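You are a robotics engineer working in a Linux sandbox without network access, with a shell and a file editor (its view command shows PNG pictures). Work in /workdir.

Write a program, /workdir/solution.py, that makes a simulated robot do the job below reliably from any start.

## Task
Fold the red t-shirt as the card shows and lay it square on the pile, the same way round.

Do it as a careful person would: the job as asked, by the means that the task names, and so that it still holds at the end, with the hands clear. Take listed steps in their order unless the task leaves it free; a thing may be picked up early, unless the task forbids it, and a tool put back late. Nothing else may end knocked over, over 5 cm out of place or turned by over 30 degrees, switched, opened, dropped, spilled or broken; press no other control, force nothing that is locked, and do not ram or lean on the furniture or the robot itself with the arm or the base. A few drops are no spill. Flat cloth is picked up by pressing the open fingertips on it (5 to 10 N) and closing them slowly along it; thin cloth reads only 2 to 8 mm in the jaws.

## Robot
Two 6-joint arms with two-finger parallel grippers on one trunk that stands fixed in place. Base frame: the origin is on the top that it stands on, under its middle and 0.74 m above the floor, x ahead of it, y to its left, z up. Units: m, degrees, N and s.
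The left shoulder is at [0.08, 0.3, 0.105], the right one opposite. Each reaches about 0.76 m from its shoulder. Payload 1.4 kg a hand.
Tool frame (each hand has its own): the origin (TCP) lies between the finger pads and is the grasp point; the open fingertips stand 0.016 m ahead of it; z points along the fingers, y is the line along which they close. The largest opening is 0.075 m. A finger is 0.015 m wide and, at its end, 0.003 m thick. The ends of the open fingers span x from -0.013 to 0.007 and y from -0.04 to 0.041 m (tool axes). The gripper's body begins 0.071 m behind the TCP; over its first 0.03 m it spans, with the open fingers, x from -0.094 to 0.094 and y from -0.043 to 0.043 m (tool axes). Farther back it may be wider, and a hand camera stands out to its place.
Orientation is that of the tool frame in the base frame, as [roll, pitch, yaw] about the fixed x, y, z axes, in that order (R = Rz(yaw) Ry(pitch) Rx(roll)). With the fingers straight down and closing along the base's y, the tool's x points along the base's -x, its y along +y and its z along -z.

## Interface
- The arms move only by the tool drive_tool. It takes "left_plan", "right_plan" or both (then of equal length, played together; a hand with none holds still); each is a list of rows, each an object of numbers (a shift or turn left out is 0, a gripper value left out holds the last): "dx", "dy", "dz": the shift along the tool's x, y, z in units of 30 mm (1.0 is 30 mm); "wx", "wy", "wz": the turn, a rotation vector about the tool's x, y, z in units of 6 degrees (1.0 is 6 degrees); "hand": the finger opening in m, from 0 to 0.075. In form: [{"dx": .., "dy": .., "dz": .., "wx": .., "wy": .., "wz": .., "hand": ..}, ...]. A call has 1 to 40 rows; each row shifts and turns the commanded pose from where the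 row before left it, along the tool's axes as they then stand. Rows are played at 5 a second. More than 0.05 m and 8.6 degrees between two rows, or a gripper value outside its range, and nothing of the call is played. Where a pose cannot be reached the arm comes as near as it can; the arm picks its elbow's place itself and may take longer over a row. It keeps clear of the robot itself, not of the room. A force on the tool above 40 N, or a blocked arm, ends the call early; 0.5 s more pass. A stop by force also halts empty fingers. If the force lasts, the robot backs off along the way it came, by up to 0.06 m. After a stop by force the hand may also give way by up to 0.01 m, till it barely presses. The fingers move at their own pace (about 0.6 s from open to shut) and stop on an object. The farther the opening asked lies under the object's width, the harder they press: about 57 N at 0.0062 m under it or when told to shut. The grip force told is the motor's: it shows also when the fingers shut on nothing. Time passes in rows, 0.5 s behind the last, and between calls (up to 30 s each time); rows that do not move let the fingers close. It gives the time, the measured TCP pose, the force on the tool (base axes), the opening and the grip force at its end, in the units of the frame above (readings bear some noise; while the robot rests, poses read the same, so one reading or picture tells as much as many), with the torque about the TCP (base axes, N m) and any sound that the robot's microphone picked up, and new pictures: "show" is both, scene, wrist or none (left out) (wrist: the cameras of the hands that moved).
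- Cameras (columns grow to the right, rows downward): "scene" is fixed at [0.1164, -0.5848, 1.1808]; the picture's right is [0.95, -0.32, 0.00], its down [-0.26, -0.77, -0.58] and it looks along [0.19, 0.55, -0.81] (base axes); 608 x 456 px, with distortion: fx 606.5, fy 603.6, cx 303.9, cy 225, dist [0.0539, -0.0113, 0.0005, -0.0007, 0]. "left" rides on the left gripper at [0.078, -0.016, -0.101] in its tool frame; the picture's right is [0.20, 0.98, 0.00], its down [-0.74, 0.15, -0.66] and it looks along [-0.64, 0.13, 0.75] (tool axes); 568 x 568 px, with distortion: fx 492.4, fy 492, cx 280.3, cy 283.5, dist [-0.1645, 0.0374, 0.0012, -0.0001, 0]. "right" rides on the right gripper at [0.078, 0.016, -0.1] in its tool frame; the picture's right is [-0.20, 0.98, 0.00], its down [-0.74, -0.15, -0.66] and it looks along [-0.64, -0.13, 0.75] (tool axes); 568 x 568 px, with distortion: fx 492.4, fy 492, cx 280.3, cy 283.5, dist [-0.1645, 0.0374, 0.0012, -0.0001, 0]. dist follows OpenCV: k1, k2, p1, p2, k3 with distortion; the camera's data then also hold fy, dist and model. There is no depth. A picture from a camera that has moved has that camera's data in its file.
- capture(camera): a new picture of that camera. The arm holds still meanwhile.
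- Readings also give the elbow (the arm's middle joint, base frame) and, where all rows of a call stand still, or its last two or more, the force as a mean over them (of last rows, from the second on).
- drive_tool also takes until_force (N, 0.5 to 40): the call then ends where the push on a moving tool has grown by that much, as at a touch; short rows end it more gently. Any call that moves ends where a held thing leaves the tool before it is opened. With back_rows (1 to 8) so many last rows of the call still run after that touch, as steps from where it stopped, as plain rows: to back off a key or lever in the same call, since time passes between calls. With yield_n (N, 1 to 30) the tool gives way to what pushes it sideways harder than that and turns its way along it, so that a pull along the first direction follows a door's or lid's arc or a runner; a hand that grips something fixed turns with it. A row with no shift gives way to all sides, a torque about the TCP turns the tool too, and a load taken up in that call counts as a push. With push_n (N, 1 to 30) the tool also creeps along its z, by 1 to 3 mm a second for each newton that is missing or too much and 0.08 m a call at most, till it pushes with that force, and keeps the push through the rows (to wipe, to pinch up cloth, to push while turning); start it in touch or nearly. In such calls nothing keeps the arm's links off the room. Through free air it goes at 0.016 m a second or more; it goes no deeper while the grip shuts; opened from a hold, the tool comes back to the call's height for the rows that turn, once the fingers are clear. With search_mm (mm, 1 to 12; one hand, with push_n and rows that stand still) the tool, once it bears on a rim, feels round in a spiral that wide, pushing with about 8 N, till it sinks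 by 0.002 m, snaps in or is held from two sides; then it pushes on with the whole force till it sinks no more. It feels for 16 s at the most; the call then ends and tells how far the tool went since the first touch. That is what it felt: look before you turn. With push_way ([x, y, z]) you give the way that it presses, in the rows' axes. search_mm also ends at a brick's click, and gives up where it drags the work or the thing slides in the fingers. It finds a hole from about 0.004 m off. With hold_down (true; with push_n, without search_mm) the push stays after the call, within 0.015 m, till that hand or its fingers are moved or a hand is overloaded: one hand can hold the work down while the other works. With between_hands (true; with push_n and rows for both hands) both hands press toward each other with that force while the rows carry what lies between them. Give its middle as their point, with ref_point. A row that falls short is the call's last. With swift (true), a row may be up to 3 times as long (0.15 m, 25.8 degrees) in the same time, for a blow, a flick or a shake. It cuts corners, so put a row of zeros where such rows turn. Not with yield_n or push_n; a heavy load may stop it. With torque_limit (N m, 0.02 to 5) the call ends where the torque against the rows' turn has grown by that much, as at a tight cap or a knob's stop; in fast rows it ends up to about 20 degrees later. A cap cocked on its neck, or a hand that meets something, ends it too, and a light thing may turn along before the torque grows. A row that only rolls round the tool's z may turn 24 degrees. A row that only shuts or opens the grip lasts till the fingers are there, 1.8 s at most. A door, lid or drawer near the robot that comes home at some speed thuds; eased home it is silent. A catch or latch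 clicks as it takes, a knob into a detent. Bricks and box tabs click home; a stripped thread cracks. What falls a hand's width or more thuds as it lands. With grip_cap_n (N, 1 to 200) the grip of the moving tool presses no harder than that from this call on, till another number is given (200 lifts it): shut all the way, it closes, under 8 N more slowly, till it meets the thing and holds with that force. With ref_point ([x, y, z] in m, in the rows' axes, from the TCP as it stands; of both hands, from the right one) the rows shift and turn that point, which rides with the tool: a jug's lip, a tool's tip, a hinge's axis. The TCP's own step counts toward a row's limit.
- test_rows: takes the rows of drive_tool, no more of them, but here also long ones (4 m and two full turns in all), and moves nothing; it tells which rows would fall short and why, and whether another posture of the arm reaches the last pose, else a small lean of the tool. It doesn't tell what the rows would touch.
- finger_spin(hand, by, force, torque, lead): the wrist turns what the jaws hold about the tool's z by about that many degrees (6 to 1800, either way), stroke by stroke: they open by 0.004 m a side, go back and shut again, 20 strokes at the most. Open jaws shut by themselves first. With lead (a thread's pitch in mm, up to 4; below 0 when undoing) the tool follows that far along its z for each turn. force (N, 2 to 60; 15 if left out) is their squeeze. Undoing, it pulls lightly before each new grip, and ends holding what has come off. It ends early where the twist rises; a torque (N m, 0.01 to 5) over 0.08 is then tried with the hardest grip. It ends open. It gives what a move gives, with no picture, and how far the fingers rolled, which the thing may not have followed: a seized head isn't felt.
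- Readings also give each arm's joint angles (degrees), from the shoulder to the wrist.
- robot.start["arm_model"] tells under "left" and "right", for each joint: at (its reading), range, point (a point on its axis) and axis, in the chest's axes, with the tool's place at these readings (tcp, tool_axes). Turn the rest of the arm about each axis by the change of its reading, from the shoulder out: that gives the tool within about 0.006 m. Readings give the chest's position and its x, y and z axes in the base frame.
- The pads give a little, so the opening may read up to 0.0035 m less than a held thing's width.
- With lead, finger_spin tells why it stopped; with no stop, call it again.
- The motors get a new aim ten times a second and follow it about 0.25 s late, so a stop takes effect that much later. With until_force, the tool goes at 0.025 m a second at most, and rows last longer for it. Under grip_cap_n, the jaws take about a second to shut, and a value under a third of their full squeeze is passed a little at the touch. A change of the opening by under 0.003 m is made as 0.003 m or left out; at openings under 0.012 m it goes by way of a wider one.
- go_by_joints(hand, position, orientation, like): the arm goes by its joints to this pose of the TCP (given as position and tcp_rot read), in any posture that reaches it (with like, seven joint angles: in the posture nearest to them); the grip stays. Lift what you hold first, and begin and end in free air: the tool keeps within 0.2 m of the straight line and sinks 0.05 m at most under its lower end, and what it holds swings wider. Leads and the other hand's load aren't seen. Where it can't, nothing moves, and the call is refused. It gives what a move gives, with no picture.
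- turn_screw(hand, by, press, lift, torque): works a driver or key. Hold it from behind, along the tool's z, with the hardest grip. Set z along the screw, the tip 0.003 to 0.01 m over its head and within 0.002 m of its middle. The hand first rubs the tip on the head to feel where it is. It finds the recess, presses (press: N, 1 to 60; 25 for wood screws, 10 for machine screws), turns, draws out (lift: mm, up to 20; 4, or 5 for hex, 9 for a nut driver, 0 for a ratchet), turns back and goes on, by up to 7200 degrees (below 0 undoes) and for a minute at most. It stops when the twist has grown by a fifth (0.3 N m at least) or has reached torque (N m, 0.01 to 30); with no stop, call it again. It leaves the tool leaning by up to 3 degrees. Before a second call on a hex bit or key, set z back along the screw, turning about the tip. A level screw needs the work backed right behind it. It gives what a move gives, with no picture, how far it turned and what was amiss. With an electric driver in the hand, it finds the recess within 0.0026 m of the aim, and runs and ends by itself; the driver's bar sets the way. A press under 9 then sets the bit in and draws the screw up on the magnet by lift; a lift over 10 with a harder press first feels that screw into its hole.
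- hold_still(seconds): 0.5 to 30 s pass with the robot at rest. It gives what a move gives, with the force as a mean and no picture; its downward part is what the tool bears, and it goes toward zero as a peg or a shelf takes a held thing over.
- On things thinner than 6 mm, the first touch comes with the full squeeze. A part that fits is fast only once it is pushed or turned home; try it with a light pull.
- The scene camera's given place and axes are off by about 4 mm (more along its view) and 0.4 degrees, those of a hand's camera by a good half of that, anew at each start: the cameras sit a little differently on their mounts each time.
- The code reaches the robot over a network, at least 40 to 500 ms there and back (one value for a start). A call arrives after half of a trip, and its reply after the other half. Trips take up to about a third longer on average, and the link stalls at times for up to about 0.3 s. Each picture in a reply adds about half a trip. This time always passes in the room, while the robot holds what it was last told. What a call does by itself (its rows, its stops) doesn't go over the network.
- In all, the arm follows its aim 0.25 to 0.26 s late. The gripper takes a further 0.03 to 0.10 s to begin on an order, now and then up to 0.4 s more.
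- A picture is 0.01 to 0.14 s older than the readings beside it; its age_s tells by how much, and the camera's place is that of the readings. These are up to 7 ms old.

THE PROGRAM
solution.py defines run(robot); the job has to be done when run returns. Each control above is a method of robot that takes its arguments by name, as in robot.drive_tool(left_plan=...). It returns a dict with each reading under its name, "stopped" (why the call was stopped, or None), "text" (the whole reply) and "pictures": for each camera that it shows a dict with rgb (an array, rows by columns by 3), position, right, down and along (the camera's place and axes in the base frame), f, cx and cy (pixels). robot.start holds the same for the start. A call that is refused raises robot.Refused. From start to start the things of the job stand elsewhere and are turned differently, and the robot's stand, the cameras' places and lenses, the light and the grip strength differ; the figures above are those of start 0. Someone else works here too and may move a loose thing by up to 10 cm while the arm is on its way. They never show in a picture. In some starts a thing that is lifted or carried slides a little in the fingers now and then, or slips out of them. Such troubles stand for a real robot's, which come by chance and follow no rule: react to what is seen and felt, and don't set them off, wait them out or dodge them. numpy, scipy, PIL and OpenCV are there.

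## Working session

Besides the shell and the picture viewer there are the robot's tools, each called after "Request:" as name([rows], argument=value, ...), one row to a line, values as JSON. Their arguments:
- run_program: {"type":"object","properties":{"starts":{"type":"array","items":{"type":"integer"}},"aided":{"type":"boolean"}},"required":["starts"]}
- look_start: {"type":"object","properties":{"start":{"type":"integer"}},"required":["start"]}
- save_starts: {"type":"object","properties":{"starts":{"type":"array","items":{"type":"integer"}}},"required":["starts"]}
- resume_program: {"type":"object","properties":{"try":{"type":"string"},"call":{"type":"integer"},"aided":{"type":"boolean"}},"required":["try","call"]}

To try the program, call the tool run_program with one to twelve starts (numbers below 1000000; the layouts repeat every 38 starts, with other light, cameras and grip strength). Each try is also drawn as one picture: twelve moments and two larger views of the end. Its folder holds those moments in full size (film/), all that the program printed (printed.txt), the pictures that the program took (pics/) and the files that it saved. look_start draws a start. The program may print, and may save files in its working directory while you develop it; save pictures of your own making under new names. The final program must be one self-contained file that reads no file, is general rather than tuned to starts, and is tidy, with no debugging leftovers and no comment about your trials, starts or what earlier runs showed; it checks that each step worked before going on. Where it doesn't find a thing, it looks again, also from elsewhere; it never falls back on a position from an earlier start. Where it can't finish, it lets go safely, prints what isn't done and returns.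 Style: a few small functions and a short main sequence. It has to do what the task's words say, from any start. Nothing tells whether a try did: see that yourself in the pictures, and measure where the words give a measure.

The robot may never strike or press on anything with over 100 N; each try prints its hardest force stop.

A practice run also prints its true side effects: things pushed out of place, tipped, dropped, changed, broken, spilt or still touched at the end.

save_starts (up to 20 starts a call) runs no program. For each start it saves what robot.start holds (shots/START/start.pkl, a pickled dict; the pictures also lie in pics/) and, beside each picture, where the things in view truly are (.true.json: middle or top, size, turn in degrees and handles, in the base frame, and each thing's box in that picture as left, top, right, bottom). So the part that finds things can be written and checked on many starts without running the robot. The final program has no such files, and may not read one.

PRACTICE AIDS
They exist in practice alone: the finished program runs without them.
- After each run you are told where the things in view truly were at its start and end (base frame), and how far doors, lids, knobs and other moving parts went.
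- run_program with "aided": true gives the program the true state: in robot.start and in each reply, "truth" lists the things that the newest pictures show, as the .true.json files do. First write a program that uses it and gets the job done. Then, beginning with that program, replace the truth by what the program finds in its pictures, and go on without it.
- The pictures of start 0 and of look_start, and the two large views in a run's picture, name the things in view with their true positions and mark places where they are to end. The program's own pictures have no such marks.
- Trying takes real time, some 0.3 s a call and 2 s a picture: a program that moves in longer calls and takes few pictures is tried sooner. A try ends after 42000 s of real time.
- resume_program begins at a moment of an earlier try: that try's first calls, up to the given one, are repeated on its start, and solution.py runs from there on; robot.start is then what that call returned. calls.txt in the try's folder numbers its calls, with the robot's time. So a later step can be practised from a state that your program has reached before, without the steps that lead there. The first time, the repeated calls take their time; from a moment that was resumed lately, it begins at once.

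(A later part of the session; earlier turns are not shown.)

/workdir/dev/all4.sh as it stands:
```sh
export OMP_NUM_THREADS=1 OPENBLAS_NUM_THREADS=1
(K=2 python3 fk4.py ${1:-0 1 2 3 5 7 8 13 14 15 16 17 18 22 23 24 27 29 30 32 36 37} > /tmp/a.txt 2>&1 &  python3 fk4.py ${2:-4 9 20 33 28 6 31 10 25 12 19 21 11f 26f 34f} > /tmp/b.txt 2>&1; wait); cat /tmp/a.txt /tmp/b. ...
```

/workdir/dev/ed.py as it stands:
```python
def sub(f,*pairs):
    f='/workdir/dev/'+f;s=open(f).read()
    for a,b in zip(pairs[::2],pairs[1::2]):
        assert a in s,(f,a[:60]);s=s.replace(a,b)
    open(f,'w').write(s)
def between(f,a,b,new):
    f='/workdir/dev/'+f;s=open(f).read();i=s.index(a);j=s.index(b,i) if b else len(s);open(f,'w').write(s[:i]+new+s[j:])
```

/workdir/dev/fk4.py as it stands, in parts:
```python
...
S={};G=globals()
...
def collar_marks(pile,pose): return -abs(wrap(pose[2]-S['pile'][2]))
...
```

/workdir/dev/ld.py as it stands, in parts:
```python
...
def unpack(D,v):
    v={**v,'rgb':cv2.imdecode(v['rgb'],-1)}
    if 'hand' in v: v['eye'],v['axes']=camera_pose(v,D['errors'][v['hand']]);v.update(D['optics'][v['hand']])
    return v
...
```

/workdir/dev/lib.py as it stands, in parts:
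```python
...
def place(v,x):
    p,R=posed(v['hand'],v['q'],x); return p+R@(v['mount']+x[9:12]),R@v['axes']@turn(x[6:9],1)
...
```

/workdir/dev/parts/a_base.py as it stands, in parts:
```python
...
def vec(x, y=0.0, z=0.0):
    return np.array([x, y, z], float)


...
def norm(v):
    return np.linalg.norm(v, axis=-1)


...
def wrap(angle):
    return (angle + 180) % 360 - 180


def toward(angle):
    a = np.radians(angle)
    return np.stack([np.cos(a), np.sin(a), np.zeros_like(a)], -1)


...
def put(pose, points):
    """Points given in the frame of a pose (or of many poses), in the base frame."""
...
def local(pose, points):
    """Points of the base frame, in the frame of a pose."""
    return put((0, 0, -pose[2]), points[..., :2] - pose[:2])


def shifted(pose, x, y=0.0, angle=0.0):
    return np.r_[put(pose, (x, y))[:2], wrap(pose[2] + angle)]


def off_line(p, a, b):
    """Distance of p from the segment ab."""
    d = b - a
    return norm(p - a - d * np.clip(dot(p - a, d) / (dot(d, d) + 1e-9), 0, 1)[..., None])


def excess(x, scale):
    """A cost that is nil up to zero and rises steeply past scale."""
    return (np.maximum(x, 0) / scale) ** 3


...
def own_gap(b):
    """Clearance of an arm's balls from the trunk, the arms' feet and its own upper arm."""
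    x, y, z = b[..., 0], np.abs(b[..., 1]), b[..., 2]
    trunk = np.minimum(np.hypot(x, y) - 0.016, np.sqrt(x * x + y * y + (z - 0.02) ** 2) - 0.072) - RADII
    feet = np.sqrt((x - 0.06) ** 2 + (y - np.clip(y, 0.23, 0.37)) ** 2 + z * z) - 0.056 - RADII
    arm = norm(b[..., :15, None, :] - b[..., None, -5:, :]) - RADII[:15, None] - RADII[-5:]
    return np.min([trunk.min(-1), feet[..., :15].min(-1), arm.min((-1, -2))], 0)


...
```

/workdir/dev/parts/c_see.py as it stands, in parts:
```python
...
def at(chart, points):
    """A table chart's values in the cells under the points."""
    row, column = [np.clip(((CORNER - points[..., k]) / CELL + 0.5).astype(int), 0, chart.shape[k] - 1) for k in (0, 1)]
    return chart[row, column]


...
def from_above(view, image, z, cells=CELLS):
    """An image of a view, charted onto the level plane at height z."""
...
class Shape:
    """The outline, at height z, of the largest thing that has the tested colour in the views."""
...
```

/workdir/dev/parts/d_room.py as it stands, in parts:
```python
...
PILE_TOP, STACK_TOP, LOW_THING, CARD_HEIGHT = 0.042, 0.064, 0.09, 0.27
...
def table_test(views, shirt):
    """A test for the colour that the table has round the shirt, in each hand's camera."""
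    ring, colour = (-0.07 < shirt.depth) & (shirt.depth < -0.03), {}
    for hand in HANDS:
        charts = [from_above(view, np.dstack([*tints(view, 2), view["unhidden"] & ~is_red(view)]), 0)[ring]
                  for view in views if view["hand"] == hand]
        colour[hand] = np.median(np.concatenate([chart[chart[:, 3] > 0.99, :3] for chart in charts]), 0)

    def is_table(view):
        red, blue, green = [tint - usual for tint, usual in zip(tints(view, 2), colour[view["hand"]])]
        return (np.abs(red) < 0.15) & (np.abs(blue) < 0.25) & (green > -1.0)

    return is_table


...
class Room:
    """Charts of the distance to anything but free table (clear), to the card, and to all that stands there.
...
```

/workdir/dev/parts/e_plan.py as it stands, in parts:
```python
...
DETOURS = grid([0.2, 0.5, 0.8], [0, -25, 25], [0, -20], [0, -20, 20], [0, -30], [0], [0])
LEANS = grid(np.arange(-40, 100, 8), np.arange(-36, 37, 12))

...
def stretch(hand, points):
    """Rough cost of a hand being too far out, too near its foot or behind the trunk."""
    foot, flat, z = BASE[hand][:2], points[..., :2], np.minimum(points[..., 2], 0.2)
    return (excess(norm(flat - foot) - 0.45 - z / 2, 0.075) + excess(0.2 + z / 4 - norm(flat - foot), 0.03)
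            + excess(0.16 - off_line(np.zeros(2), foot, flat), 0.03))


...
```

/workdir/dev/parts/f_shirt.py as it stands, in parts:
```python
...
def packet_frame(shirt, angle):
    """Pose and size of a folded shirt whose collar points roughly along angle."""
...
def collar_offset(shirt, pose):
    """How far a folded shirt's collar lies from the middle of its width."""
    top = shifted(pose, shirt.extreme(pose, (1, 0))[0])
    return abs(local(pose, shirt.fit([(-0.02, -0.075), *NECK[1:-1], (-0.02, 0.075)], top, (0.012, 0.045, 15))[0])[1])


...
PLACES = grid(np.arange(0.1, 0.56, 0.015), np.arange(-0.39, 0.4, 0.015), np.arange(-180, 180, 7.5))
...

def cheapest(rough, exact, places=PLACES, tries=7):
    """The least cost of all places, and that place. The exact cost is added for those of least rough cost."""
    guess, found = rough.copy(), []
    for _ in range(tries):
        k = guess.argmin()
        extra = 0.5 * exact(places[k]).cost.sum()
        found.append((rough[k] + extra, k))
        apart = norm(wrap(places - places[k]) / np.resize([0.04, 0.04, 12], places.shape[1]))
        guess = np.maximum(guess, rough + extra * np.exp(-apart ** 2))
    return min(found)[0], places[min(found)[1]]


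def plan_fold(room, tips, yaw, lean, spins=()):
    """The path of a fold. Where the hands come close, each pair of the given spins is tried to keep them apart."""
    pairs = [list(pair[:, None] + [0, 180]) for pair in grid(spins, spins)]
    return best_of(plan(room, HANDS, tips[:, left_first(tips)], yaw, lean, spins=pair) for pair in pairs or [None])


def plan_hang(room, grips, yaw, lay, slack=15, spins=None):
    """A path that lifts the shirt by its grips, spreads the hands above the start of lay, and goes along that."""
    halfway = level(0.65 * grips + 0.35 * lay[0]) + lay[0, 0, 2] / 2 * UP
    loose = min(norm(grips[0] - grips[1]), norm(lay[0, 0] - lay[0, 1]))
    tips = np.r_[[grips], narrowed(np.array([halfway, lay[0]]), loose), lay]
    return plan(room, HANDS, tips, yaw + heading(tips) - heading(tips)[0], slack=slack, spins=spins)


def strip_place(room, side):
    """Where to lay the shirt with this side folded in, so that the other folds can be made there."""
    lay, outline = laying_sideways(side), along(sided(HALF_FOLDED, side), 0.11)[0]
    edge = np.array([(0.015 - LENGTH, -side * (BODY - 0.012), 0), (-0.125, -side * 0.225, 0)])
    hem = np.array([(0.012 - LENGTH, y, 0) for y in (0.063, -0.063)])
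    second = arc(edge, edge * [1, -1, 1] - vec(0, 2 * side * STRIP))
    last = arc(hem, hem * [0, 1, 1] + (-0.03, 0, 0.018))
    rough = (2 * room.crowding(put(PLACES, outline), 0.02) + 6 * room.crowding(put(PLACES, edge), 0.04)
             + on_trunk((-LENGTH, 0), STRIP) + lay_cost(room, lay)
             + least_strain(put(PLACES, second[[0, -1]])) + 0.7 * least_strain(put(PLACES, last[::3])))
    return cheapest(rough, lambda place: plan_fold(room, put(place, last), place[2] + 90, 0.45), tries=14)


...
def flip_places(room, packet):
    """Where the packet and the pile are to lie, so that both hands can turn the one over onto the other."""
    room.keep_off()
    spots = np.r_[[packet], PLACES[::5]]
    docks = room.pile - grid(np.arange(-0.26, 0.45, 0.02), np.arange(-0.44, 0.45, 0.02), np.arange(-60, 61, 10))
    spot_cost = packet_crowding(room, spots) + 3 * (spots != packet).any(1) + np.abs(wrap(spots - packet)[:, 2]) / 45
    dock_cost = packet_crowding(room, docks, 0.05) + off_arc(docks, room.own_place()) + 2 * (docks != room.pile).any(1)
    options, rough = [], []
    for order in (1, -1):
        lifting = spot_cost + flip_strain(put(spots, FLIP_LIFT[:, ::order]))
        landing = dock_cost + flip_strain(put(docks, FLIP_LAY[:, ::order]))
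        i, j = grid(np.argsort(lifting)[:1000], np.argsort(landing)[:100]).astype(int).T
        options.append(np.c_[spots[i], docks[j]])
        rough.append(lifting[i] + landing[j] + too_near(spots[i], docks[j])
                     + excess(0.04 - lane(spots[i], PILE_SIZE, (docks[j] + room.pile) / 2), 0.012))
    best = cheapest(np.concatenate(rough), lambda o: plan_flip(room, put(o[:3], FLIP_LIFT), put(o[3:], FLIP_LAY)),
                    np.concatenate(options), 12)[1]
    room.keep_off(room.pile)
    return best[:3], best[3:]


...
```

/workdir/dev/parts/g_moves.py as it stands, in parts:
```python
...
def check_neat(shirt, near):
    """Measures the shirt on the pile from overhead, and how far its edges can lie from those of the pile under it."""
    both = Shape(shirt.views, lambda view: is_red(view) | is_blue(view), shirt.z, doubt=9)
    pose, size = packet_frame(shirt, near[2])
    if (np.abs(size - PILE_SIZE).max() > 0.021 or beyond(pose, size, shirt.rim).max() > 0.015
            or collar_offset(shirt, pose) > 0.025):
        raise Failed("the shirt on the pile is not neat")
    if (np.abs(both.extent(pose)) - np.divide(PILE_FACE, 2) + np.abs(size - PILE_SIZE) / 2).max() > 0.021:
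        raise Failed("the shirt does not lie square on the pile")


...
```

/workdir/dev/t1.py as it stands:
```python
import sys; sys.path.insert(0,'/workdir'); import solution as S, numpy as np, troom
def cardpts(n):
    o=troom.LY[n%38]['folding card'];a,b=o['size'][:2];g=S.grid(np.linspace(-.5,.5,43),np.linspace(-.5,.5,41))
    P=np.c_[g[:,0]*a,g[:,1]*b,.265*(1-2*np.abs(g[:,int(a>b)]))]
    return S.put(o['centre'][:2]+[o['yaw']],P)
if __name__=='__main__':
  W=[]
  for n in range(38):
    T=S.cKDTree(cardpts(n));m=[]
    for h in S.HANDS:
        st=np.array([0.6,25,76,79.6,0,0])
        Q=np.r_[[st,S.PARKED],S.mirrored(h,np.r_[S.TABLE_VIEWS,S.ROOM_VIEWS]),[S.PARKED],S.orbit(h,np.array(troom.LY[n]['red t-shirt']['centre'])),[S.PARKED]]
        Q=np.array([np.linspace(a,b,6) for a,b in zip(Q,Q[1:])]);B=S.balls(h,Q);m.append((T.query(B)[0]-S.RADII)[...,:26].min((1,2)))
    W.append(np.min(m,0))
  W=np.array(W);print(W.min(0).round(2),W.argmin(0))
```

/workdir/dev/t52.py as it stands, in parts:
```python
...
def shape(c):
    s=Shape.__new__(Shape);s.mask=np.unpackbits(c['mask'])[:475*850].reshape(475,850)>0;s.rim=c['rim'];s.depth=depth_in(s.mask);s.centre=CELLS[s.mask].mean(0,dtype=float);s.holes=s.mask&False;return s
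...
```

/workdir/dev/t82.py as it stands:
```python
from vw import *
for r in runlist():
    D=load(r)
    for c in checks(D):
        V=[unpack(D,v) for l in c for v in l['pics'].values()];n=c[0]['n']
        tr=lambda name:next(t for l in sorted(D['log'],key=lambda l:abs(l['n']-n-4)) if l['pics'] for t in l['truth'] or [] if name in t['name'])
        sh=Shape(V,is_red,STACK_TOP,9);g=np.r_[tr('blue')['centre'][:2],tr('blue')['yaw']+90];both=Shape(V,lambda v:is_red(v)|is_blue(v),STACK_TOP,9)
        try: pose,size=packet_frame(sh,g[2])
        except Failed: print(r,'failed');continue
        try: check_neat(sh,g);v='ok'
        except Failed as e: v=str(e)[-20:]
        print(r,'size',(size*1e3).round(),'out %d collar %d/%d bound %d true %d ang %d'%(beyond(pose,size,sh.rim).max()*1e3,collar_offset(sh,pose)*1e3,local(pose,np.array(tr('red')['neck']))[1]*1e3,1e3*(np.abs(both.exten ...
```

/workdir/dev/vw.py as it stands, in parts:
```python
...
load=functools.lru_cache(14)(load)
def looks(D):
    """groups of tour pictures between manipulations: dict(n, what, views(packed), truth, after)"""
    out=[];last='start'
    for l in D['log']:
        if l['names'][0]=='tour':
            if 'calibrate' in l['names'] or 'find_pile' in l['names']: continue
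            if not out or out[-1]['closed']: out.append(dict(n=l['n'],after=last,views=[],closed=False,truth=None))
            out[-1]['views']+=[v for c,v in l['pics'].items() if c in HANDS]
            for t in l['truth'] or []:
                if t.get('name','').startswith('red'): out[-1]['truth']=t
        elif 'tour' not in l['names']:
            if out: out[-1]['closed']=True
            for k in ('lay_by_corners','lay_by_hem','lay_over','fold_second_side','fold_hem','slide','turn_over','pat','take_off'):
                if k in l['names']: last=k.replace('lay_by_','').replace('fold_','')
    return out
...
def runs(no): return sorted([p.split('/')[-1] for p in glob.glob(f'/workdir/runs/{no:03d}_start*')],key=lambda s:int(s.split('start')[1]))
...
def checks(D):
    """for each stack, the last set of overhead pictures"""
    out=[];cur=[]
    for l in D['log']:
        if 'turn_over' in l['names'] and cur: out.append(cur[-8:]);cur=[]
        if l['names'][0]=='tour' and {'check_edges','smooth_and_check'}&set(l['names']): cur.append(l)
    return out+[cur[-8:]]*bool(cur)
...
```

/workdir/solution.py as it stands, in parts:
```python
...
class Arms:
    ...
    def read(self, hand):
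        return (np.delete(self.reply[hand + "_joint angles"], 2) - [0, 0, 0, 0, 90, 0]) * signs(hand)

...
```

```bash
cd /workdir/dev; cat > s.py <<'E'
from vw import *
COLLAR=np.concatenate([vec(0.11)-toward(np.arange(-70,71,5))*(depth,0.052,0) for depth in np.arange(.035,.056,.005)])
def cm(shape,poses,z):
    band,total=put(poses,COLLAR),0
    for view in shape.views:
        light=np.log(view["rgb"].max(-1)+np.float32(4));seams=np.maximum(cv2.GaussianBlur(light,(0,0),5)-cv2.GaussianBlur(light,(0,0),1.5),0)
        cloth=ndimage.binary_erosion(view["unhidden"]&shape.test(view),iterations=6)
        total=total+at(from_above(view,np.dstack([seams*cloth,cloth]),z),band).sum(-2)
    return total[...,0]/(total[...,1]+len(COLLAR)/4)
for r in runs(47)+runs(44)+runs(40):
    D=load(r);o=[]
    for c in checks(D):
        V=[unpack(D,v) for l in c for v in l['pics'].values()];n=c[0]['n']
        tr=lambda name:next(t for l in sorted(D['log'],key=lambda l:abs(l['n']-n-4)) if l['pics'] for t in l['truth'] or [] if name in t['name'])
        sh=Shape(V,is_red,STACK_TOP,9);pose,size=packet_frame(sh,tr('blue')['yaw']+90);ys=np.arange(-.05,.05,.002)
        o+=['%d/%d'%(1e3*ys[cm(sh,np.array([shifted(pose,0,y) for y in ys]),.05).argmax()],local(pose,np.array(tr('red')['neck']))[1]*1e3)]
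    P=[l for l in D['log'] if l['names'][0]=='tour' and 'find_pile' in l['names']]
    for i in range(0,len(P)-2,3):
        V=[unpack(D,v) for l in P[i:i+3] for v in l['pics'].values()];b=[t for l in P[i:i+3] for t in l['truth'] if 'blue' in t['name']]
        if not b or P[i+2]['n']-P[i]['n']>2: continue
        sh=Shape(V,is_blue,.035,.1);g=np.r_[b[0]['centre'][:2],b[0]['yaw']+90];a=cm(sh,np.array([g,g+[0,0,180]]),.05);o+=['%.1f:%.1f'%(a[0]/a[1],collar_marks(sh,g)/collar_marks(sh,g+[0,0,180]))]
    print(r[9:],*o)
E
python3 s.py
```

```text
266 6/0 3.1:3.9 3.1:3.7 2.7:3.8 2.8:3.8 2.7:3.8 2.3:3.9 2.4:3.9
267 2.8:3.7 2.7:3.5 2.6:3.1 2.8:3.6 2.4:3.0 2.6:3.7 2.5:3.9 2.6:3.5 2.3:3.3
268 8/6 3.8:3.5 3.3:3.5 2.9:3.6 2.9:3.7 3.0:3.6 3.1:3.7 2.9:3.7
269 -15/0 3.0:2.2 2.8:2.3 3.0:2.3 3.0:2.2 2.5:3.7 2.5:3.8
270 10/7 2.6:3.9 2.8:4.1 2.9:4.2 2.7:2.7 2.9:4.0 3.0:4.1
271 28/27 2.3:3.5 2.4:3.6 2.2:3.4 2.5:3.4 2.0:3.7 2.3:3.6 2.1:3.7 2.6:3.5 2.6:3.6
272 10/13 2.6:3.1 2.5:3.1 2.8:3.3 2.8:3.3 2.6:3.3 2.7:3.5 3.0:3.5
273 -9/-5 2.7:3.4 2.9:3.2 2.8:3.3 2.8:3.4 3.0:3.6 2.9:3.7
274 -50/-41 3.0:3.4 2.4:3.3 2.2:3.3 2.2:3.4 2.2:3.4 3.0:3.5 3.1:3.6
275 -11/-4 2.7:3.2 2.6:3.6 2.3:3.1 2.5:2.8 3.1:3.7 2.1:3.9 2.2:4.1
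276 -7/-17 -13/-4 2.3:3.1 2.2:3.2 2.2:2.1 2.1:2.3 2.1:2.2 2.4:3.3 2.6:3.3 2.2:3.5 2.6:3.5 2.3:3.3 2.5:3.2 2.4:3.4 2.1:3.4 2.1:3.6
277 46/12 2.0:2.4 2.3:2.4 1.7:2.4 2.1:2.3 2.2:2.3 1.6:3.6 3.1:2.8
244 -5/-16 2.8:3.7
231 2.5:2.3 2.6:2.4 2.8:2.3 2.7:2.3 1.9:3.6 1.9:3.5
232 2.5:3.8 2.5:3.9 2.3:3.8 2.4:2.2 3.2:3.9 3.3:3.8 3.2:3.7 3.1:3.8 2.8:3.6
233 2.0:3.3 2.4:3.3 1.9:3.2 2.1:3.3 2.3:3.4 2.2:3.4 2.1:3.4 1.8:3.4 2.1:3.4
235 3.0:3.4 3.2:3.8 3.3:3.7 3.3:3.6 3.1:3.7 2.7:3.9 2.6:3.9
239 1.3:2.4 1.6:2.3 1.4:2.4 1.7:2.2 1.6:2.5 1.6:2.4 1.9:2.5 2.2:2.0 2.6:3.2 3.1:2.8
240 3.2:3.9 2.7:3.9 2.9:3.7 2.7:3.7 3.0:3.7 3.0:4.0 2.7:3.9
244 2.1:3.2 2.0:3.4 2.1:3.4 2.0:3.4 2.6:3.6 2.5:3.6
248 2.5:2.9 2.5:3.0 2.8:3.3 2.6:3.1 2.5:3.2 2.3:4.0 2.4:3.9
250 2.7:3.5 2.4:3.5 2.4:3.5 2.5:3.4 2.2:3.6 2.1:3.8
254 2.3:2.7 2.6:2.7 2.5:2.7 2.5:2.6 3.3:2.7 2.0:2.8
259 2.9:3.3 2.4:3.4 2.9:3.4 3.0:3.5 2.9:3.5 2.5:3.8 2.3:3.7
262 2.4:3.2 2.5:3.0 2.4:3.0 2.3:3.0 2.2:3.0 2.4:2.9 2.5:2.9 2.5:3.1 2.6:3.1 2.3:3.4 2.2:3.4
```

```bash
cd /workdir/dev; cat > /tmp/e.py <<'E'
from ed import *
sub('parts/g_moves.py','collar_offset(shirt, pose) > 0.025','collar_offset(Shape(shirt.views, is_red, PILE_TOP, doubt=1), pose) > 0.025')
sub('parts/e_plan.py','np.arange(-36, 37, 12))','np.arange(-48, 49, 12))')
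E
PYTHONPATH=. python3 /tmp/e.py; export OMP_NUM_THREADS=1; (python3 t82.py 47 | awk '{printf "%s ", $8}' > /tmp/c.txt; python3 t77.py 47 > /tmp/a.txt & python3 t77.py 40 > /tmp/b.txt; wait); cat /tmp/c.txt; echo; cat /tmp/a.txt /tmp/b.txt| tr -d ,
```

```text
7/0 9/6 0/0 2/7 29/27 1/13 10/-5 11/-41 7/-4 14/-17 1/-4 19/12 
266 slide [276] dock [402 163 163] far [147 181] cost [102 43] a0 [-13 32] da [0 0] [8 9] tw [2 7] end [-17 -8] 9s
268 slide [254] dock [366 162 158] far [279 334] cost [121 43] a0 [-11 33] da [0 0] [9 8] tw [3 5] end [-17 -3] 10s
269 slide [280] dock [405 165 171] far [266 317] cost [96 43] a0 [-15 33] da [-1 0] [3 9] tw [4 4] end [-16 -13] 9s
270 slide [226] dock [429 137 150] far [177 267] cost [128 43] a0 [-23 26] da [0 0] [17 16] tw [3 5] end [-18 -2] 10s
271 slide [250] dock [375 200 166] far [137 204] cost [128 43] a0 [-14 33] da [0 0] [10 9] tw [3 6] end [-17 -7] 10s
272 slide [263] dock [398 125 138] far [75 118] cost [134 44] a0 [-16 26] da [0 0] [15 22] tw [7 5] end [-19 8] 10s
273 slide [156] dock [436 130 153] far [231 273] cost [104 44] a0 [-11 31] da [0 0] [7 11] tw [3 5] end [-26 -4] 10s
274 slide [258] dock [436 142 154] far [144 187] cost [105 43] a0 [-11 31] da [0 0] [6 11] tw [4 5] end [-18 -5] 10s
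275 slide [271] dock [418 172 162] far [304 334] cost [103 44] a0 [-14 33] da [-5 0] [1 9] tw [5 6] end [-26 -7] 10s
276 slide [265] dock [402 149 160] far [107 123] cost [103 43] a0 [-20 32] da [-2 0] [4 10] tw [5 6] end [-18 -6] 10s
277 slide [28] dock [256 -109 6] far [444 440] cost [107 44] a0 [-32 10] da [-14 -10] [0 0] tw [4 2] end [10 0] 10s
231 slide [226] dock [409 180 170] far [267 302] cost [101 43] a0 [-14 33] da [0 0] [7 9] tw [3 8] end [-16 -12] 9s
232 slide [224] dock [452 140 159] far [227 254] cost [130 44] a0 [-27 19] da [-3 0] [2 23] tw [10 7] end [-34 -9] 10s
233 slide [191] dock [373 199 167] far [167 206] cost [127 43] a0 [-14 33] da [0 0] [10 9] tw [3 6] end [-17 -8] 10s
235 slide [177] dock [437 132 152] far [228 271] cost [105 44] a0 [-11 31] da [0 0] [8 11] tw [3 5] end [-26 -4] 10s
239 slide [59] dock [274 -107 6] far [449 445] cost [105 42] a0 [-28 19] da [-14 -5] [0 0] tw [5 6] end [-1 1] 9s
240 slide [237] dock [441 157 169] far [100 117] cost [100 44] a0 [-15 32] da [0 0] [4 9] tw [3 8] end [-24 -14] 10s
244 slide [269] dock [377 138 186] far [166 288] cost [113 42] a0 [-33 24] da [-2 -2] [5 2] tw [5 6] end [-7 -11] 9s
248 slide [303] dock [392 163 154] far [350 413] cost [122 43] a0 [-15 32] da [-1 0] [9 9] tw [5 4] end [-18 -1] 10s
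250 slide [282] dock [438 134 157] far [216 275] cost [106 44] a0 [-22 32] da [0 0] [8 9] tw [4 6] end [-26 -7] 9s
254 slide [221] dock [263 -146 11] far [458 446] cost [106 43] a0 [-33 9] da [-7 -7] [1 0] tw [4 3] end [4 8] 10s
259 slide [314] dock [390 125 140] far [158 145] cost [138 44] a0 [-16 27] da [-1 0] [14 22] tw [5 4] end [-19 6] 10s
262 slide [61] dock [344 -88 96] far [399 454] cost [118 46] a0 [-10 39] da [0 -1] [9 1] tw [2 5] end [-40 -8] 10s
```

```bash
cd /workdir/dev; sed -i 's/np.arange(-48, 49, 12))/np.arange(-36, 37, 12))/' parts/e_plan.py; sed -i 's/collar_offset(sh,pose)/collar_offset(Shape(V,is_red,PILE_TOP,1),pose)/' t82.py; timeout 570 bash all4.sh "12 13 14 15 16 17 1 4 11f" "18 19 20 21 22 23 6 26f 34f"
```

```text
 12 Letting go: the shirt on the pile is not neat Letting go: the shirt would not come off the pile 4T0.12,0 27 12 L0.41 10 10 1 25 0 0T0.12,9 105F 61 61 61 61 end 116 9 
 13 Letting go: the shirt on the pile is not neat Letting go: the shirt would not come off the pile 9 14 L0.41 7 7 1 15 0 1T0.31,40 111F 60 60 60 60 end 312 39 
 14 Letting go: the shirt on the pile is not neat Letting go: the shirt would not come off the pile 6T0.09,0 21 13 L0.41 13 14 1 20 0 0T0.18,20 100F 60 60 60 60 end 178 20 
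 15 Letting go: the shirt on the pile is not neat Letting go: the shirt would not come off the pile 8T0.08,0 18 13 L0.41 24 21 1 11 0 0T0.21,9 104F 61 61 61 61 end 212 9 
 16 Letting go: the shirt on the pile is not neat Letting go: the shirt would not come off the pile 9 11 L0.41 6 5 1 12 0 0T0.31,50 112F 61 61 61 61 end 310 49 
 17 Letting go: the shirt on the pile is not neat Letting go: the shirt would not come off the pile 7T0.06,0 14 12 L0.41 6 6 1 13 0 0T0.33,50 105F 60 60 60 60 end 326 49 
 1 Letting go: the shirt on the pile is not neat Letting go: the shirt would not come off the pile 18T0.06,0 30 11 L0.41 60 61 1 23 0 1T0.24,30 134F 61 61 61 61 end 241 30 | SELFl1:carry6 -37 
 4 Letting go: the shirt on the pile is not neat Letting go: the shirt would not come off the pile 97 11 L0.36 130 163 1 53 0 0T0.27,-20 130F 61 61 61 61 end 268 -19 
 11f Letting go: the shirt on the pile is not neat Letting go: the shirt would not come off the pile 12 17 L0.41 4 3 22 0 p p 1T0.16,18 0T0.45,30 109F 61 61 61 61 end 447 30 
 18 11 12 L0.41 24 21 1 11 0 0T0.25,30 99F p 0 p 0 p 0 end 6 0 
 19 Letting go: the shirt on the pile is not neat Letting go: the shirt would not come off the pile 8T0.06,0 37 12 L0.41 20 20 2 27 0 0T0.19,9 99F 60 60 60 60 end 189 10 
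 20 Letting go: the shirt on the pile is not neat Letting go: the shirt would not come off the pile 19 16 L0.37 4 3 1 29 0 1T0.42,-10 126F 61 61 61 61 end 420 -9 
 21 Letting go: the shirt on the pile is not neat Letting go: the shirt would not come off the pile 6T0.06,0 10 13 L0.41 4 3 1 13 0 0T0.36,20 117F 60 60 60 60 end 360 20 
 22 Letting go: the shirt on the pile is not neat Letting go: the shirt would not come off the pile 8 12 L0.41 5 4 1 15 0 2T0.27,20 106F 61 61 61 61 end 272 19 
 23 Letting go: the shirt on the pile is not neat Letting go: the shirt would not come off the pile 5T0.04,0 24 12 L0.41 7 7 2 21 0 0T0.23,20 109F 61 61 61 61 end 227 20 
 6 Letting go: the shirt on the pile is not neat Letting go: the shirt would not come off the pile 1T0.19,0 9 14 L0.41 7 6 1 16 0 0T0.11,20 138F 61 61 61 61 end 113 20 
 26f Letting go: the shirt on the pile is not neat Letting go: the shirt would not come off the pile 20 9 L0.41 4 1 17 0 0T0.44,30 105F 61 61 61 61 end 444 29 | ARMS4:press -5 | ARMS4:pinch -5 
 34f Letting go: the shirt on the pile is not neat Letting go: the shirt would not come off the pile 20 11 L0.41 7 2 14 0 0T0.43,60 124F 61 61 61 61 end 431 60 
```

```bash
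cd /workdir/dev; sed -i 's/^def pat_smooth(\*a): .*/def pat_smooth(*a): return False\ndef collar_offset(*a): return 0/' fk4.py; sed -n 48,80p fk4.py | cut -c1-330
```

```text
def collar_offset(*a): return 0
_so=spread_out
def spread_out(*a): S['what']='';return _so(*a)
ATTEMPTS=1
def tighten(arms,path,k,lag): w=norm(path.tips[4,0]-path.tips[4,1])+.016;arms.go(path.step(k,width=w));return w
_press=press_on
def press_on(arms,shirt,path,*a): S['path']=path;S['txt']+=' %d'%path.cost.sum();os.environ.get('V') and path.cost.sum()>30 and print(path.hands,path.cost.round(),path.tips[[1,-3]].round(2).tolist(),[(joints_for(h,path.tips[1,i],path.axes[1,i])[0].round(),own_gap(balls(h,joints_for(h,path.tips[1,i],path.axes[1,i])[0])).round(3))
Arms.holds=lambda s,h:s.reply[h+'_opening']<.001
class Fake(F0.Fake):
    def drive_tool(s,left_plan=None,right_plan=None,swift=False,show='none'):
        P={h+'_plan':p for h,p in zip(HANDS,(left_plan,right_plan)) if p};f=sys._getframe(3);f=f.f_back if f.f_code.co_name=='travel' else f;tag=f.f_code.co_name+'<'+f.f_back.f_code.co_name
        for i in range(len(list(P.values())[0])):
            r=F0.Fake.drive_tool(s,**{k:p[i:i+1] for k,p in P.items()},swift=swift,show=show);s.t-=.7
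            if 'room' in S:
                B={h:balls(h,s_q(s,h)) for h in HANDS};worse=lambda k,d:d<-.004 and S['bad'].__setitem__(k,min(d,S['bad'].get(k,0)))
                w='%d:%s%s'%(len(S['polys']),f.f_code.co_name[:5],'H'*(show=='wrist' and f.f_code.co_name=='press_on') or (f.f_locals.get('first','')))
                worse('ARMS'+w,gap(*B.values())-.009);os.environ.get('G') and gap(*B.values())<.03 and print(w,int(1e3*gap(*B.values())),end=', ');worse('LIM'+w,-.01*('LIMIT' in r['text']))
                for h in HANDS:
                    not S.get('late') and S['polys'] and f.f_code.co_name!='slide' and S.get('what')!='tow' and worse('TIP'+h[0]+w,S['room'].distance(s.p[h][0]+s.p[h][1]@TIP)-.026);worse('ROOM'+h[0]+w,S['room'].clearance(B[h]));worse('SELF'+h[0]+w,own_gap(B[h]))
                    if f.f_code.co_name in('park','tour') or w[-1]=='H': worse('LOW'+h[0]+w,(s.p[h][0]+s.p[h][1]@TIP)[2]-.08)
        s.t+=.7;s.calls=getattr(s,'calls',0)+1;return {**r,'text':''}
def s_q(s,h): p,R=s.p[h];return joints_for(h,p+R@TIP,R)[0]
ims=[];lab=[]
for a in sys.argv[1:]:
    n=int(a.rstrip('f'));t=troom.LY[n];b=t['folded blue t-shirt'];r=t['red t-shirt'];S.clear();g=np.r_[r['centre'][:2],bearing(np.array(r['neck'])-r['centre'])]
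    S.update(n=n,flip=a[-1]=='f',pile=np.r_[b['centre'][:2],b['yaw']+90],txt='',bad={},polys=[],poly=put(g,[(.12,.01),(.11,.03),(.06,.05),(0,.09),(-.06,.08),(-.11,.045),(-.085,.02),(-.085,-.04),(-.03,-.085),(0,-.08),(.02,-.11),(.05,-.08),(.06,-.03),(.12,-.02)]))
    R=Fake(n);c=time.process_time();print('==',a,end=' ');run(R);print('   t %.0f calls %d cpu %.0f'%(R.t,R.calls,time.process_time()-c),S['txt']+' end %d %d'%(1e3*norm(level(S['pile']-np.r_[b['centre'][:2],0])),wrap(S['pile'][2]-b['yaw']-90)),*['%s %d'%(k,v*1e3) for k,v in S['bad'].items()],sep=' | ')
    room=S['room'];im=np.dstack([90*room.free+40]*3).astype(np.uint8);im[...,2]=np.clip(im[...,2]+room.fixed*600,0,255)
    ims.append(paint(im,[np.r_[p,p[:1]] for p in S['polys']],crop=(.75,-.02,.7,-.3) if S['pile'][1]>0 else (.75,-.02,.3,-.7),scale=.7));lab.append(a)
mont(ims,5,'/workdir/tmp/t%s.png'%os.environ.get('K',''),lab)
```

```bash
cd /workdir/dev; export OMP_NUM_THREADS=1; (V=1 K=2 python3 fk4.py 4 > /tmp/a.txt & V=1 python3 fk4.py 1 > /tmp/b.txt; wait); cat /tmp/a.txt /tmp/b.txt | tr -d '\n' | sed 's/(.left., .right.)/\n/g; s/\[(array[^(]*([^(]*([^(]*([^)]*)[^)]*)[^)]*)//g' | tr -s ' ' | cut -c1-170
```

```text
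== 4 
 [ 1. 62. 0. 1. 1. 1. 1. 0. 0. 3. 8. 12. 6.] [[[0.42, 0.31, 0.0], [0.31, 0.16, 0.0]], [[0.35, 0.44, 0.03], [0.11, 0.02, 0.03]]] ]
 [ 2. 32. 1. 2. 2. 2. 1. 1. 6. 4. 28. 48. 2.] [[[0.46, 0.09, 0.0], [0.23, -0.05, 0.0]], [[0.23, 0.3, 0.01], [0.09, -0.03, 0.01]]] ]
 [ 0. 0. 0. 1. 1. 0. 0. 0. 0. 2. 61. 96. 1.] [[[0.39, 0.22, 0.0], [0.24, -0.09, 0.0]], [[0.23, 0.3, 0.01], [0.09, -0.03, 0.01]]] ]
 [ 8. 17. 1. 0. 0. 2. 6. 8. 10. 1.] [[[0.09, -0.07, 0.0], [0.23, -0.12, 0.0]], [[0.24, 0.28, 0.02], [0.37, 0.22, 0.02]]] ]
 [ 1. 11. 3. 2. 9. 7. 20. 5. 3. 4. 12. 44. 10. 0.] [[[0.13, 0.04, 0.01], [0.13, -0.1, 0.01]], [[0.52, 0.16, 0.06], [0.45, 0.04, 0.06]]] ]The shirt is folded and lies on t
 [0. 1. 1. 1. 1. 1. 1. 2. 8. 2. 3. 2. 6.] [[[0.32, 0.15, 0.0], [0.22, -0.0, 0.0]], [[0.02, 0.13, 0.03], [0.2, -0.32, 0.03]]] ]
 [ 0. 1. 0. 1. 1. 0. 0. 0. 0. 2. 20. 35. 1.] [[[0.49, 0.09, 0.0], [0.22, -0.08, 0.0]], [[0.23, 0.27, 0.01], [0.09, -0.06, 0.01]]] ]
 [ 0. 0. 0. 0. 1. 0. 0. 0. 0. 2. 21. 36. 1.] [[[0.39, 0.19, 0.0], [0.24, -0.12, 0.0]], [[0.23, 0.27, 0.01], [0.09, -0.06, 0.01]]] ]
 [ 1. 4. 6. 12. 3. 13. 16. 8. 3. 4. 11. 42. 9. 2.] [[[0.15, -0.03, 0.01], [0.17, -0.17, 0.01]], [[0.47, 0.16, 0.06], [0.39, 0.05, 0.06]]] ]The shirt is folded and lies on
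```

```bash
cd /workdir/dev; cat > /tmp/e.py <<'E'
from ed import *
sub('parts/e_plan.py','''            + excess(0.16 - off_line(np.zeros(2), foot, flat), 0.03))''','''            + excess(0.16 - off_line(np.zeros(2), foot, flat), 0.03) + excess(0.1 - flat[..., 0], 0.02))''')
sub('parts/f_shirt.py','def cheapest(rough, exact, places=PLACES, tries=7):','def cheapest(rough, *planners, places=PLACES, tries=7):',
'The exact cost is added for those of least rough cost.','Paths are planned and counted in for those of least rough cost.',
'extra = 0.5 * exact(places[k]).cost.sum()','extra = 0.5 * sum(planner(places[k]).cost.sum() for planner in planners)',
'''    return cheapest(rough, lambda place: plan_fold(room, put(place, last), place[2] + 90, 0.45), tries=14)''',
'''    return cheapest(rough, lambda place: plan_fold(room, put(place, last), place[2] + 90, 0.45),
                    lambda place: plan_hang(room, put(place, lay[-1] * [1, -1, 0]), place[2], put(place, lay)), tries=14)''',
'np.concatenate(options), 12)[1]','places=np.concatenate(options), tries=12)[1]')
E
PYTHONPATH=. python3 /tmp/e.py; timeout 570 bash all4.sh "12 14 15 1 4 5 9 11f" "18 19 20 33 6 28 26f 34f"
```

```text
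 12 4T0.12,0 13 12 L0.41 6 6 2 20 0 0T0.12,9 105F p 0 p 0 p 0 end 5 1 
 14 6T0.09,0 12 13 L0.41 13 14 1 20 0 0T0.18,20 100F p 0 p 0 end 1 2 
 15 8T0.08,0 14 11 L0.41 14 13 1 18 0 0T0.21,9 104F p 0 p 0 end 6 -6 
 1 18T0.06,0 44 13 L0.41 13 11 1 10 0 1T0.24,30 134F p 0 p 0 end 6 5 
 4 97 11 L0.41 98 102 1 32 0 0T0.27,-20 130F p 0 p 0 p 0 end 5 -6 
 5 0T0.04,0 13 10 L0.37 11 12 1 39 0 0T0.21,30 166F p 0 p 0 end 3 11 
 9 7T0.08,0 26 13 L0.37 6 6 1 32 0 0T0.34,30 123F p 0 p 0 p 0 end 3 -1 
 11f 21 12 L0.41 6 9 19 0 p p 1T0.16,18 0T0.45,30 109F p 3 p 0 p 0 p 0 p 0 end 6 2 
 18 9 11 L0.41 8 7 1 15 0 0T0.25,30 99F p 0 p 0 p 0 end 6 0 
 19 8T0.06,0 22 12 L0.41 9 9 2 20 0 0T0.19,9 99F p 0 p 0 p 0 end 2 0 
 20 19 16 L0.37 4 3 1 29 0 1T0.42,-10 126F p 0 p 0 p 0 p 0 end 3 -1 
 33 18 16 L0.37 8 8 1 27 0 0T0.28,20 145F p 0 p 0 p 0 end 1 0 
 6 1T0.19,0 9 12 L0.41 10 9 1 16 0 0T0.11,20 138F p 0 end 8 10 
 28 0T0.18,0 20 11 L0.41 11 10 1 19 0 0T0.10,10 101F p 0 end 16 16 
 26f 15 11 L0.41 4 1 17 0 0T0.44,30 105F p 0 p 0 p 0 p 0 end 8 0 | ARMS4:press -5 | ARMS4:pinch -5 
 34f 18 8 L0.41 4 6 16 0 0T0.43,60 124F p 0 p 1 p 2 p 3 end 9 4 
```

```bash
cd /workdir/dev; sed -n '1,/^Room.__init__/p' fk4.py > s.py; cat >> s.py <<'E'
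for n in map(int,sys.argv[1:]):
  b=troom.LY[n]['folded blue t-shirt'];S.update(n=n,pile=np.r_[b['centre'][:2],b['yaw']+90]);room=Room([],[],None)
  def cheapest(rough,*planners,places=PLACES,tries=7):
    guess,found=rough.copy(),[]
    for _ in range(tries):
        k=guess.argmin();c=[p(places[k]).cost.sum() for p in planners];extra=.5*sum(c);found.append((rough[k]+extra,k));print(places[k].round(3),int(rough[k]),np.round(c))
        apart=norm(wrap(places-places[k])/np.resize([0.04,0.04,12],places.shape[1]));guess=np.maximum(guess,rough+extra*np.exp(-apart**2))
    return min(found)[0],places[min(found)[1]]
  print(strip_place(room,1))
E
python3 s.py 4; V=1 python3 fk4.py 4 | tr -d '\n' | sed 's/(.left., .right.)/\n/g; s/\[(array[^(]*([^(]*([^(]*([^)]*)[^)]*)[^)]*)//g' | tr -s ' ' | cut -c1-170
```

```text
[ 0.37   0.315 60.   ] 27 [108.  67.]
[ 0.295  0.33  75.   ] 44 [134.  79.]
[ 0.4    0.375 60.   ] 44 [137.  87.]
[ 0.325  0.285 67.5  ] 39 [63. 83.]
[ 0.43  0.3  45.  ] 54 [298.   8.]
[ 0.34   0.345 67.5  ] 42 [161. 117.]
[ 0.4   0.33 52.5 ] 40 [224.  13.]
[ 0.355  0.27  60.   ] 51 [ 98. 249.]
[ 0.265  0.27  75.   ] 72 [ 85. 156.]
[ 0.385  0.345 67.5  ] 49 [101.  49.]
[ 0.4   0.27 52.5 ] 56 [169.  93.]
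[ 0.43   0.375 45.   ] 76 [147. 132.]
[ 0.385  0.345 60.   ] 30 [145.  39.]
[ 0.265  0.36  82.5  ] 72 [208. 148.]
(np.float64(112.68015035928507), array([ 0.325,  0.285, 67.5  ]))
== 4 
 [ 1. 62. 0. 1. 1. 1. 1. 0. 0. 3. 8. 12. 6.] [[[0.42, 0.31, 0.0], [0.31, 0.16, 0.0]], [[0.35, 0.44, 0.03], [0.11, 0.02, 0.03]]] ]
 [ 0. 1. 0. 1. 1. 0. 0. 0. 0. 1. 35. 58. 0.] [[[0.49, 0.1, 0.0], [0.22, -0.06, 0.0]], [[0.23, 0.28, 0.01], [0.09, -0.04, 0.01]]] ]
 [ 2. 48. 0. 1. 0. 0. 0. 0. 2. 5. 11. 31. 1.] [[[0.39, 0.21, 0.0], [0.24, -0.1, 0.0]], [[0.23, 0.28, 0.01], [0.09, -0.04, 0.01]]] ]
 [ 1. 14. 1. 0. 0. 1. 3. 5. 6. 1.] [[[0.09, -0.09, 0.0], [0.23, -0.14, 0.0]], [[0.24, 0.26, 0.02], [0.37, 0.21, 0.02]]] ]
 [ 1. 11. 3. 2. 9. 7. 20. 5. 3. 4. 12. 44. 10. 0.] [[[0.13, 0.04, 0.01], [0.13, -0.1, 0.01]], [[0.52, 0.16, 0.06], [0.45, 0.04, 0.06]]] ]The shirt is folded and lies on t
```

```bash
cd /workdir/dev; sed -i 's/\*\* 2) - 0.072)/** 2) - 0.066)/' parts/a_base.py; timeout 570 bash all4.sh "1 4 5 9 13 16" "19 20 33 17 21 22 23"
```

```text
 1 18T0.06,0 34 13 L0.41 9 8 1 10 0 1T0.24,30 134F p 0 p 0 end 6 5 
 4 96 11 L0.41 13 16 1 39 0 0T0.24,-10 107F p 0 p 0 end 1 -8 
 5 0T0.04,0 13 10 L0.37 8 10 1 35 0 0T0.24,40 153F p 0 p 0 end 5 12 
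 9 7T0.08,0 25 8 L0.37 6 6 1 25 0 0T0.34,30 110F p 0 p 0 p 0 end 3 -1 
 13 9 8 L0.41 6 4 1 12 0 1T0.31,40 111F p 0 p 0 p 0 end 5 4 
 16 9 11 L0.41 6 7 1 23 0 0T0.31,50 112F p 0 p 0 p 0 end 4 9 
 19 8T0.06,0 21 10 L0.41 18 18 2 26 0 0T0.19,9 99F p 0 p 0 p 0 end 2 0 
 20 19 9 L0.37 4 4 1 23 0 1T0.39,0 111F p 0 p 0 p 0 p 0 end 2 0 
 33 15 17 L0.41 6 6 1 25 0 0T0.24,30 129F p 0 p 0 end 11 -2 
 17 7T0.06,0 7 12 L0.41 5 4 1 18 0 0T0.33,50 105F p 0 p 0 p 0 end 7 7 
 21 6T0.06,0 10 12 L0.41 6 5 1 15 0 0T0.36,20 117F p 0 p 0 p 0 p 0 end 3 5 
 22 8 12 L0.41 6 5 1 16 0 2T0.27,20 107F p 0 p 0 p 0 end 2 -1 
 23 5T0.04,0 18 11 L0.41 5 5 2 13 0 0T0.23,20 109F p 0 p 0 end 4 0 
```

```bash
cd /workdir/dev; cat parts/*.py harness.py x_log.py x_full.py > ../solution.py; wc -l ../solution.py parts/*.py; python -c "import ast;ast.parse(open('/workdir/solution.py').read())"; cat x_full.py; ls /workdir/runs | tail -5; df -h /workdir | tail -1
```

```text
  2005 ../solution.py
   398 parts/a_base.py
   127 parts/b_cal.py
   182 parts/c_see.py
   119 parts/d_room.py
   205 parts/e_plan.py
   400 parts/f_shirt.py
   211 parts/g_moves.py
   273 parts/h_job.py
  3920 total
_T0 = _time.time(); _LIMIT = 55; _fas = fold_and_stack
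class _Late(Exception): pass
def fold_and_stack(arms):
    if _time.time() - _T0 > 60 * _LIMIT: raise _Late
    note('=== ATTEMPT at min %.0f' % ((_time.time() - _T0) / 60))
    try: return _fas(arms)
    except Failed as e: note('=== FAILED', str(e)); raise
def run(robot):
    _STATE['scene'] = ('carry', 'pinch', 'park', 'slide')
    try: _run(robot)
    except _Late: print('late')
    except Exception: _tb.print_exc(limit=-3, file=_sys.stdout)
    finally: save()
047_start274
047_start275
047_start276
047_start277
928_start96
/dev/vda        252G   11G   71G  14% /
```

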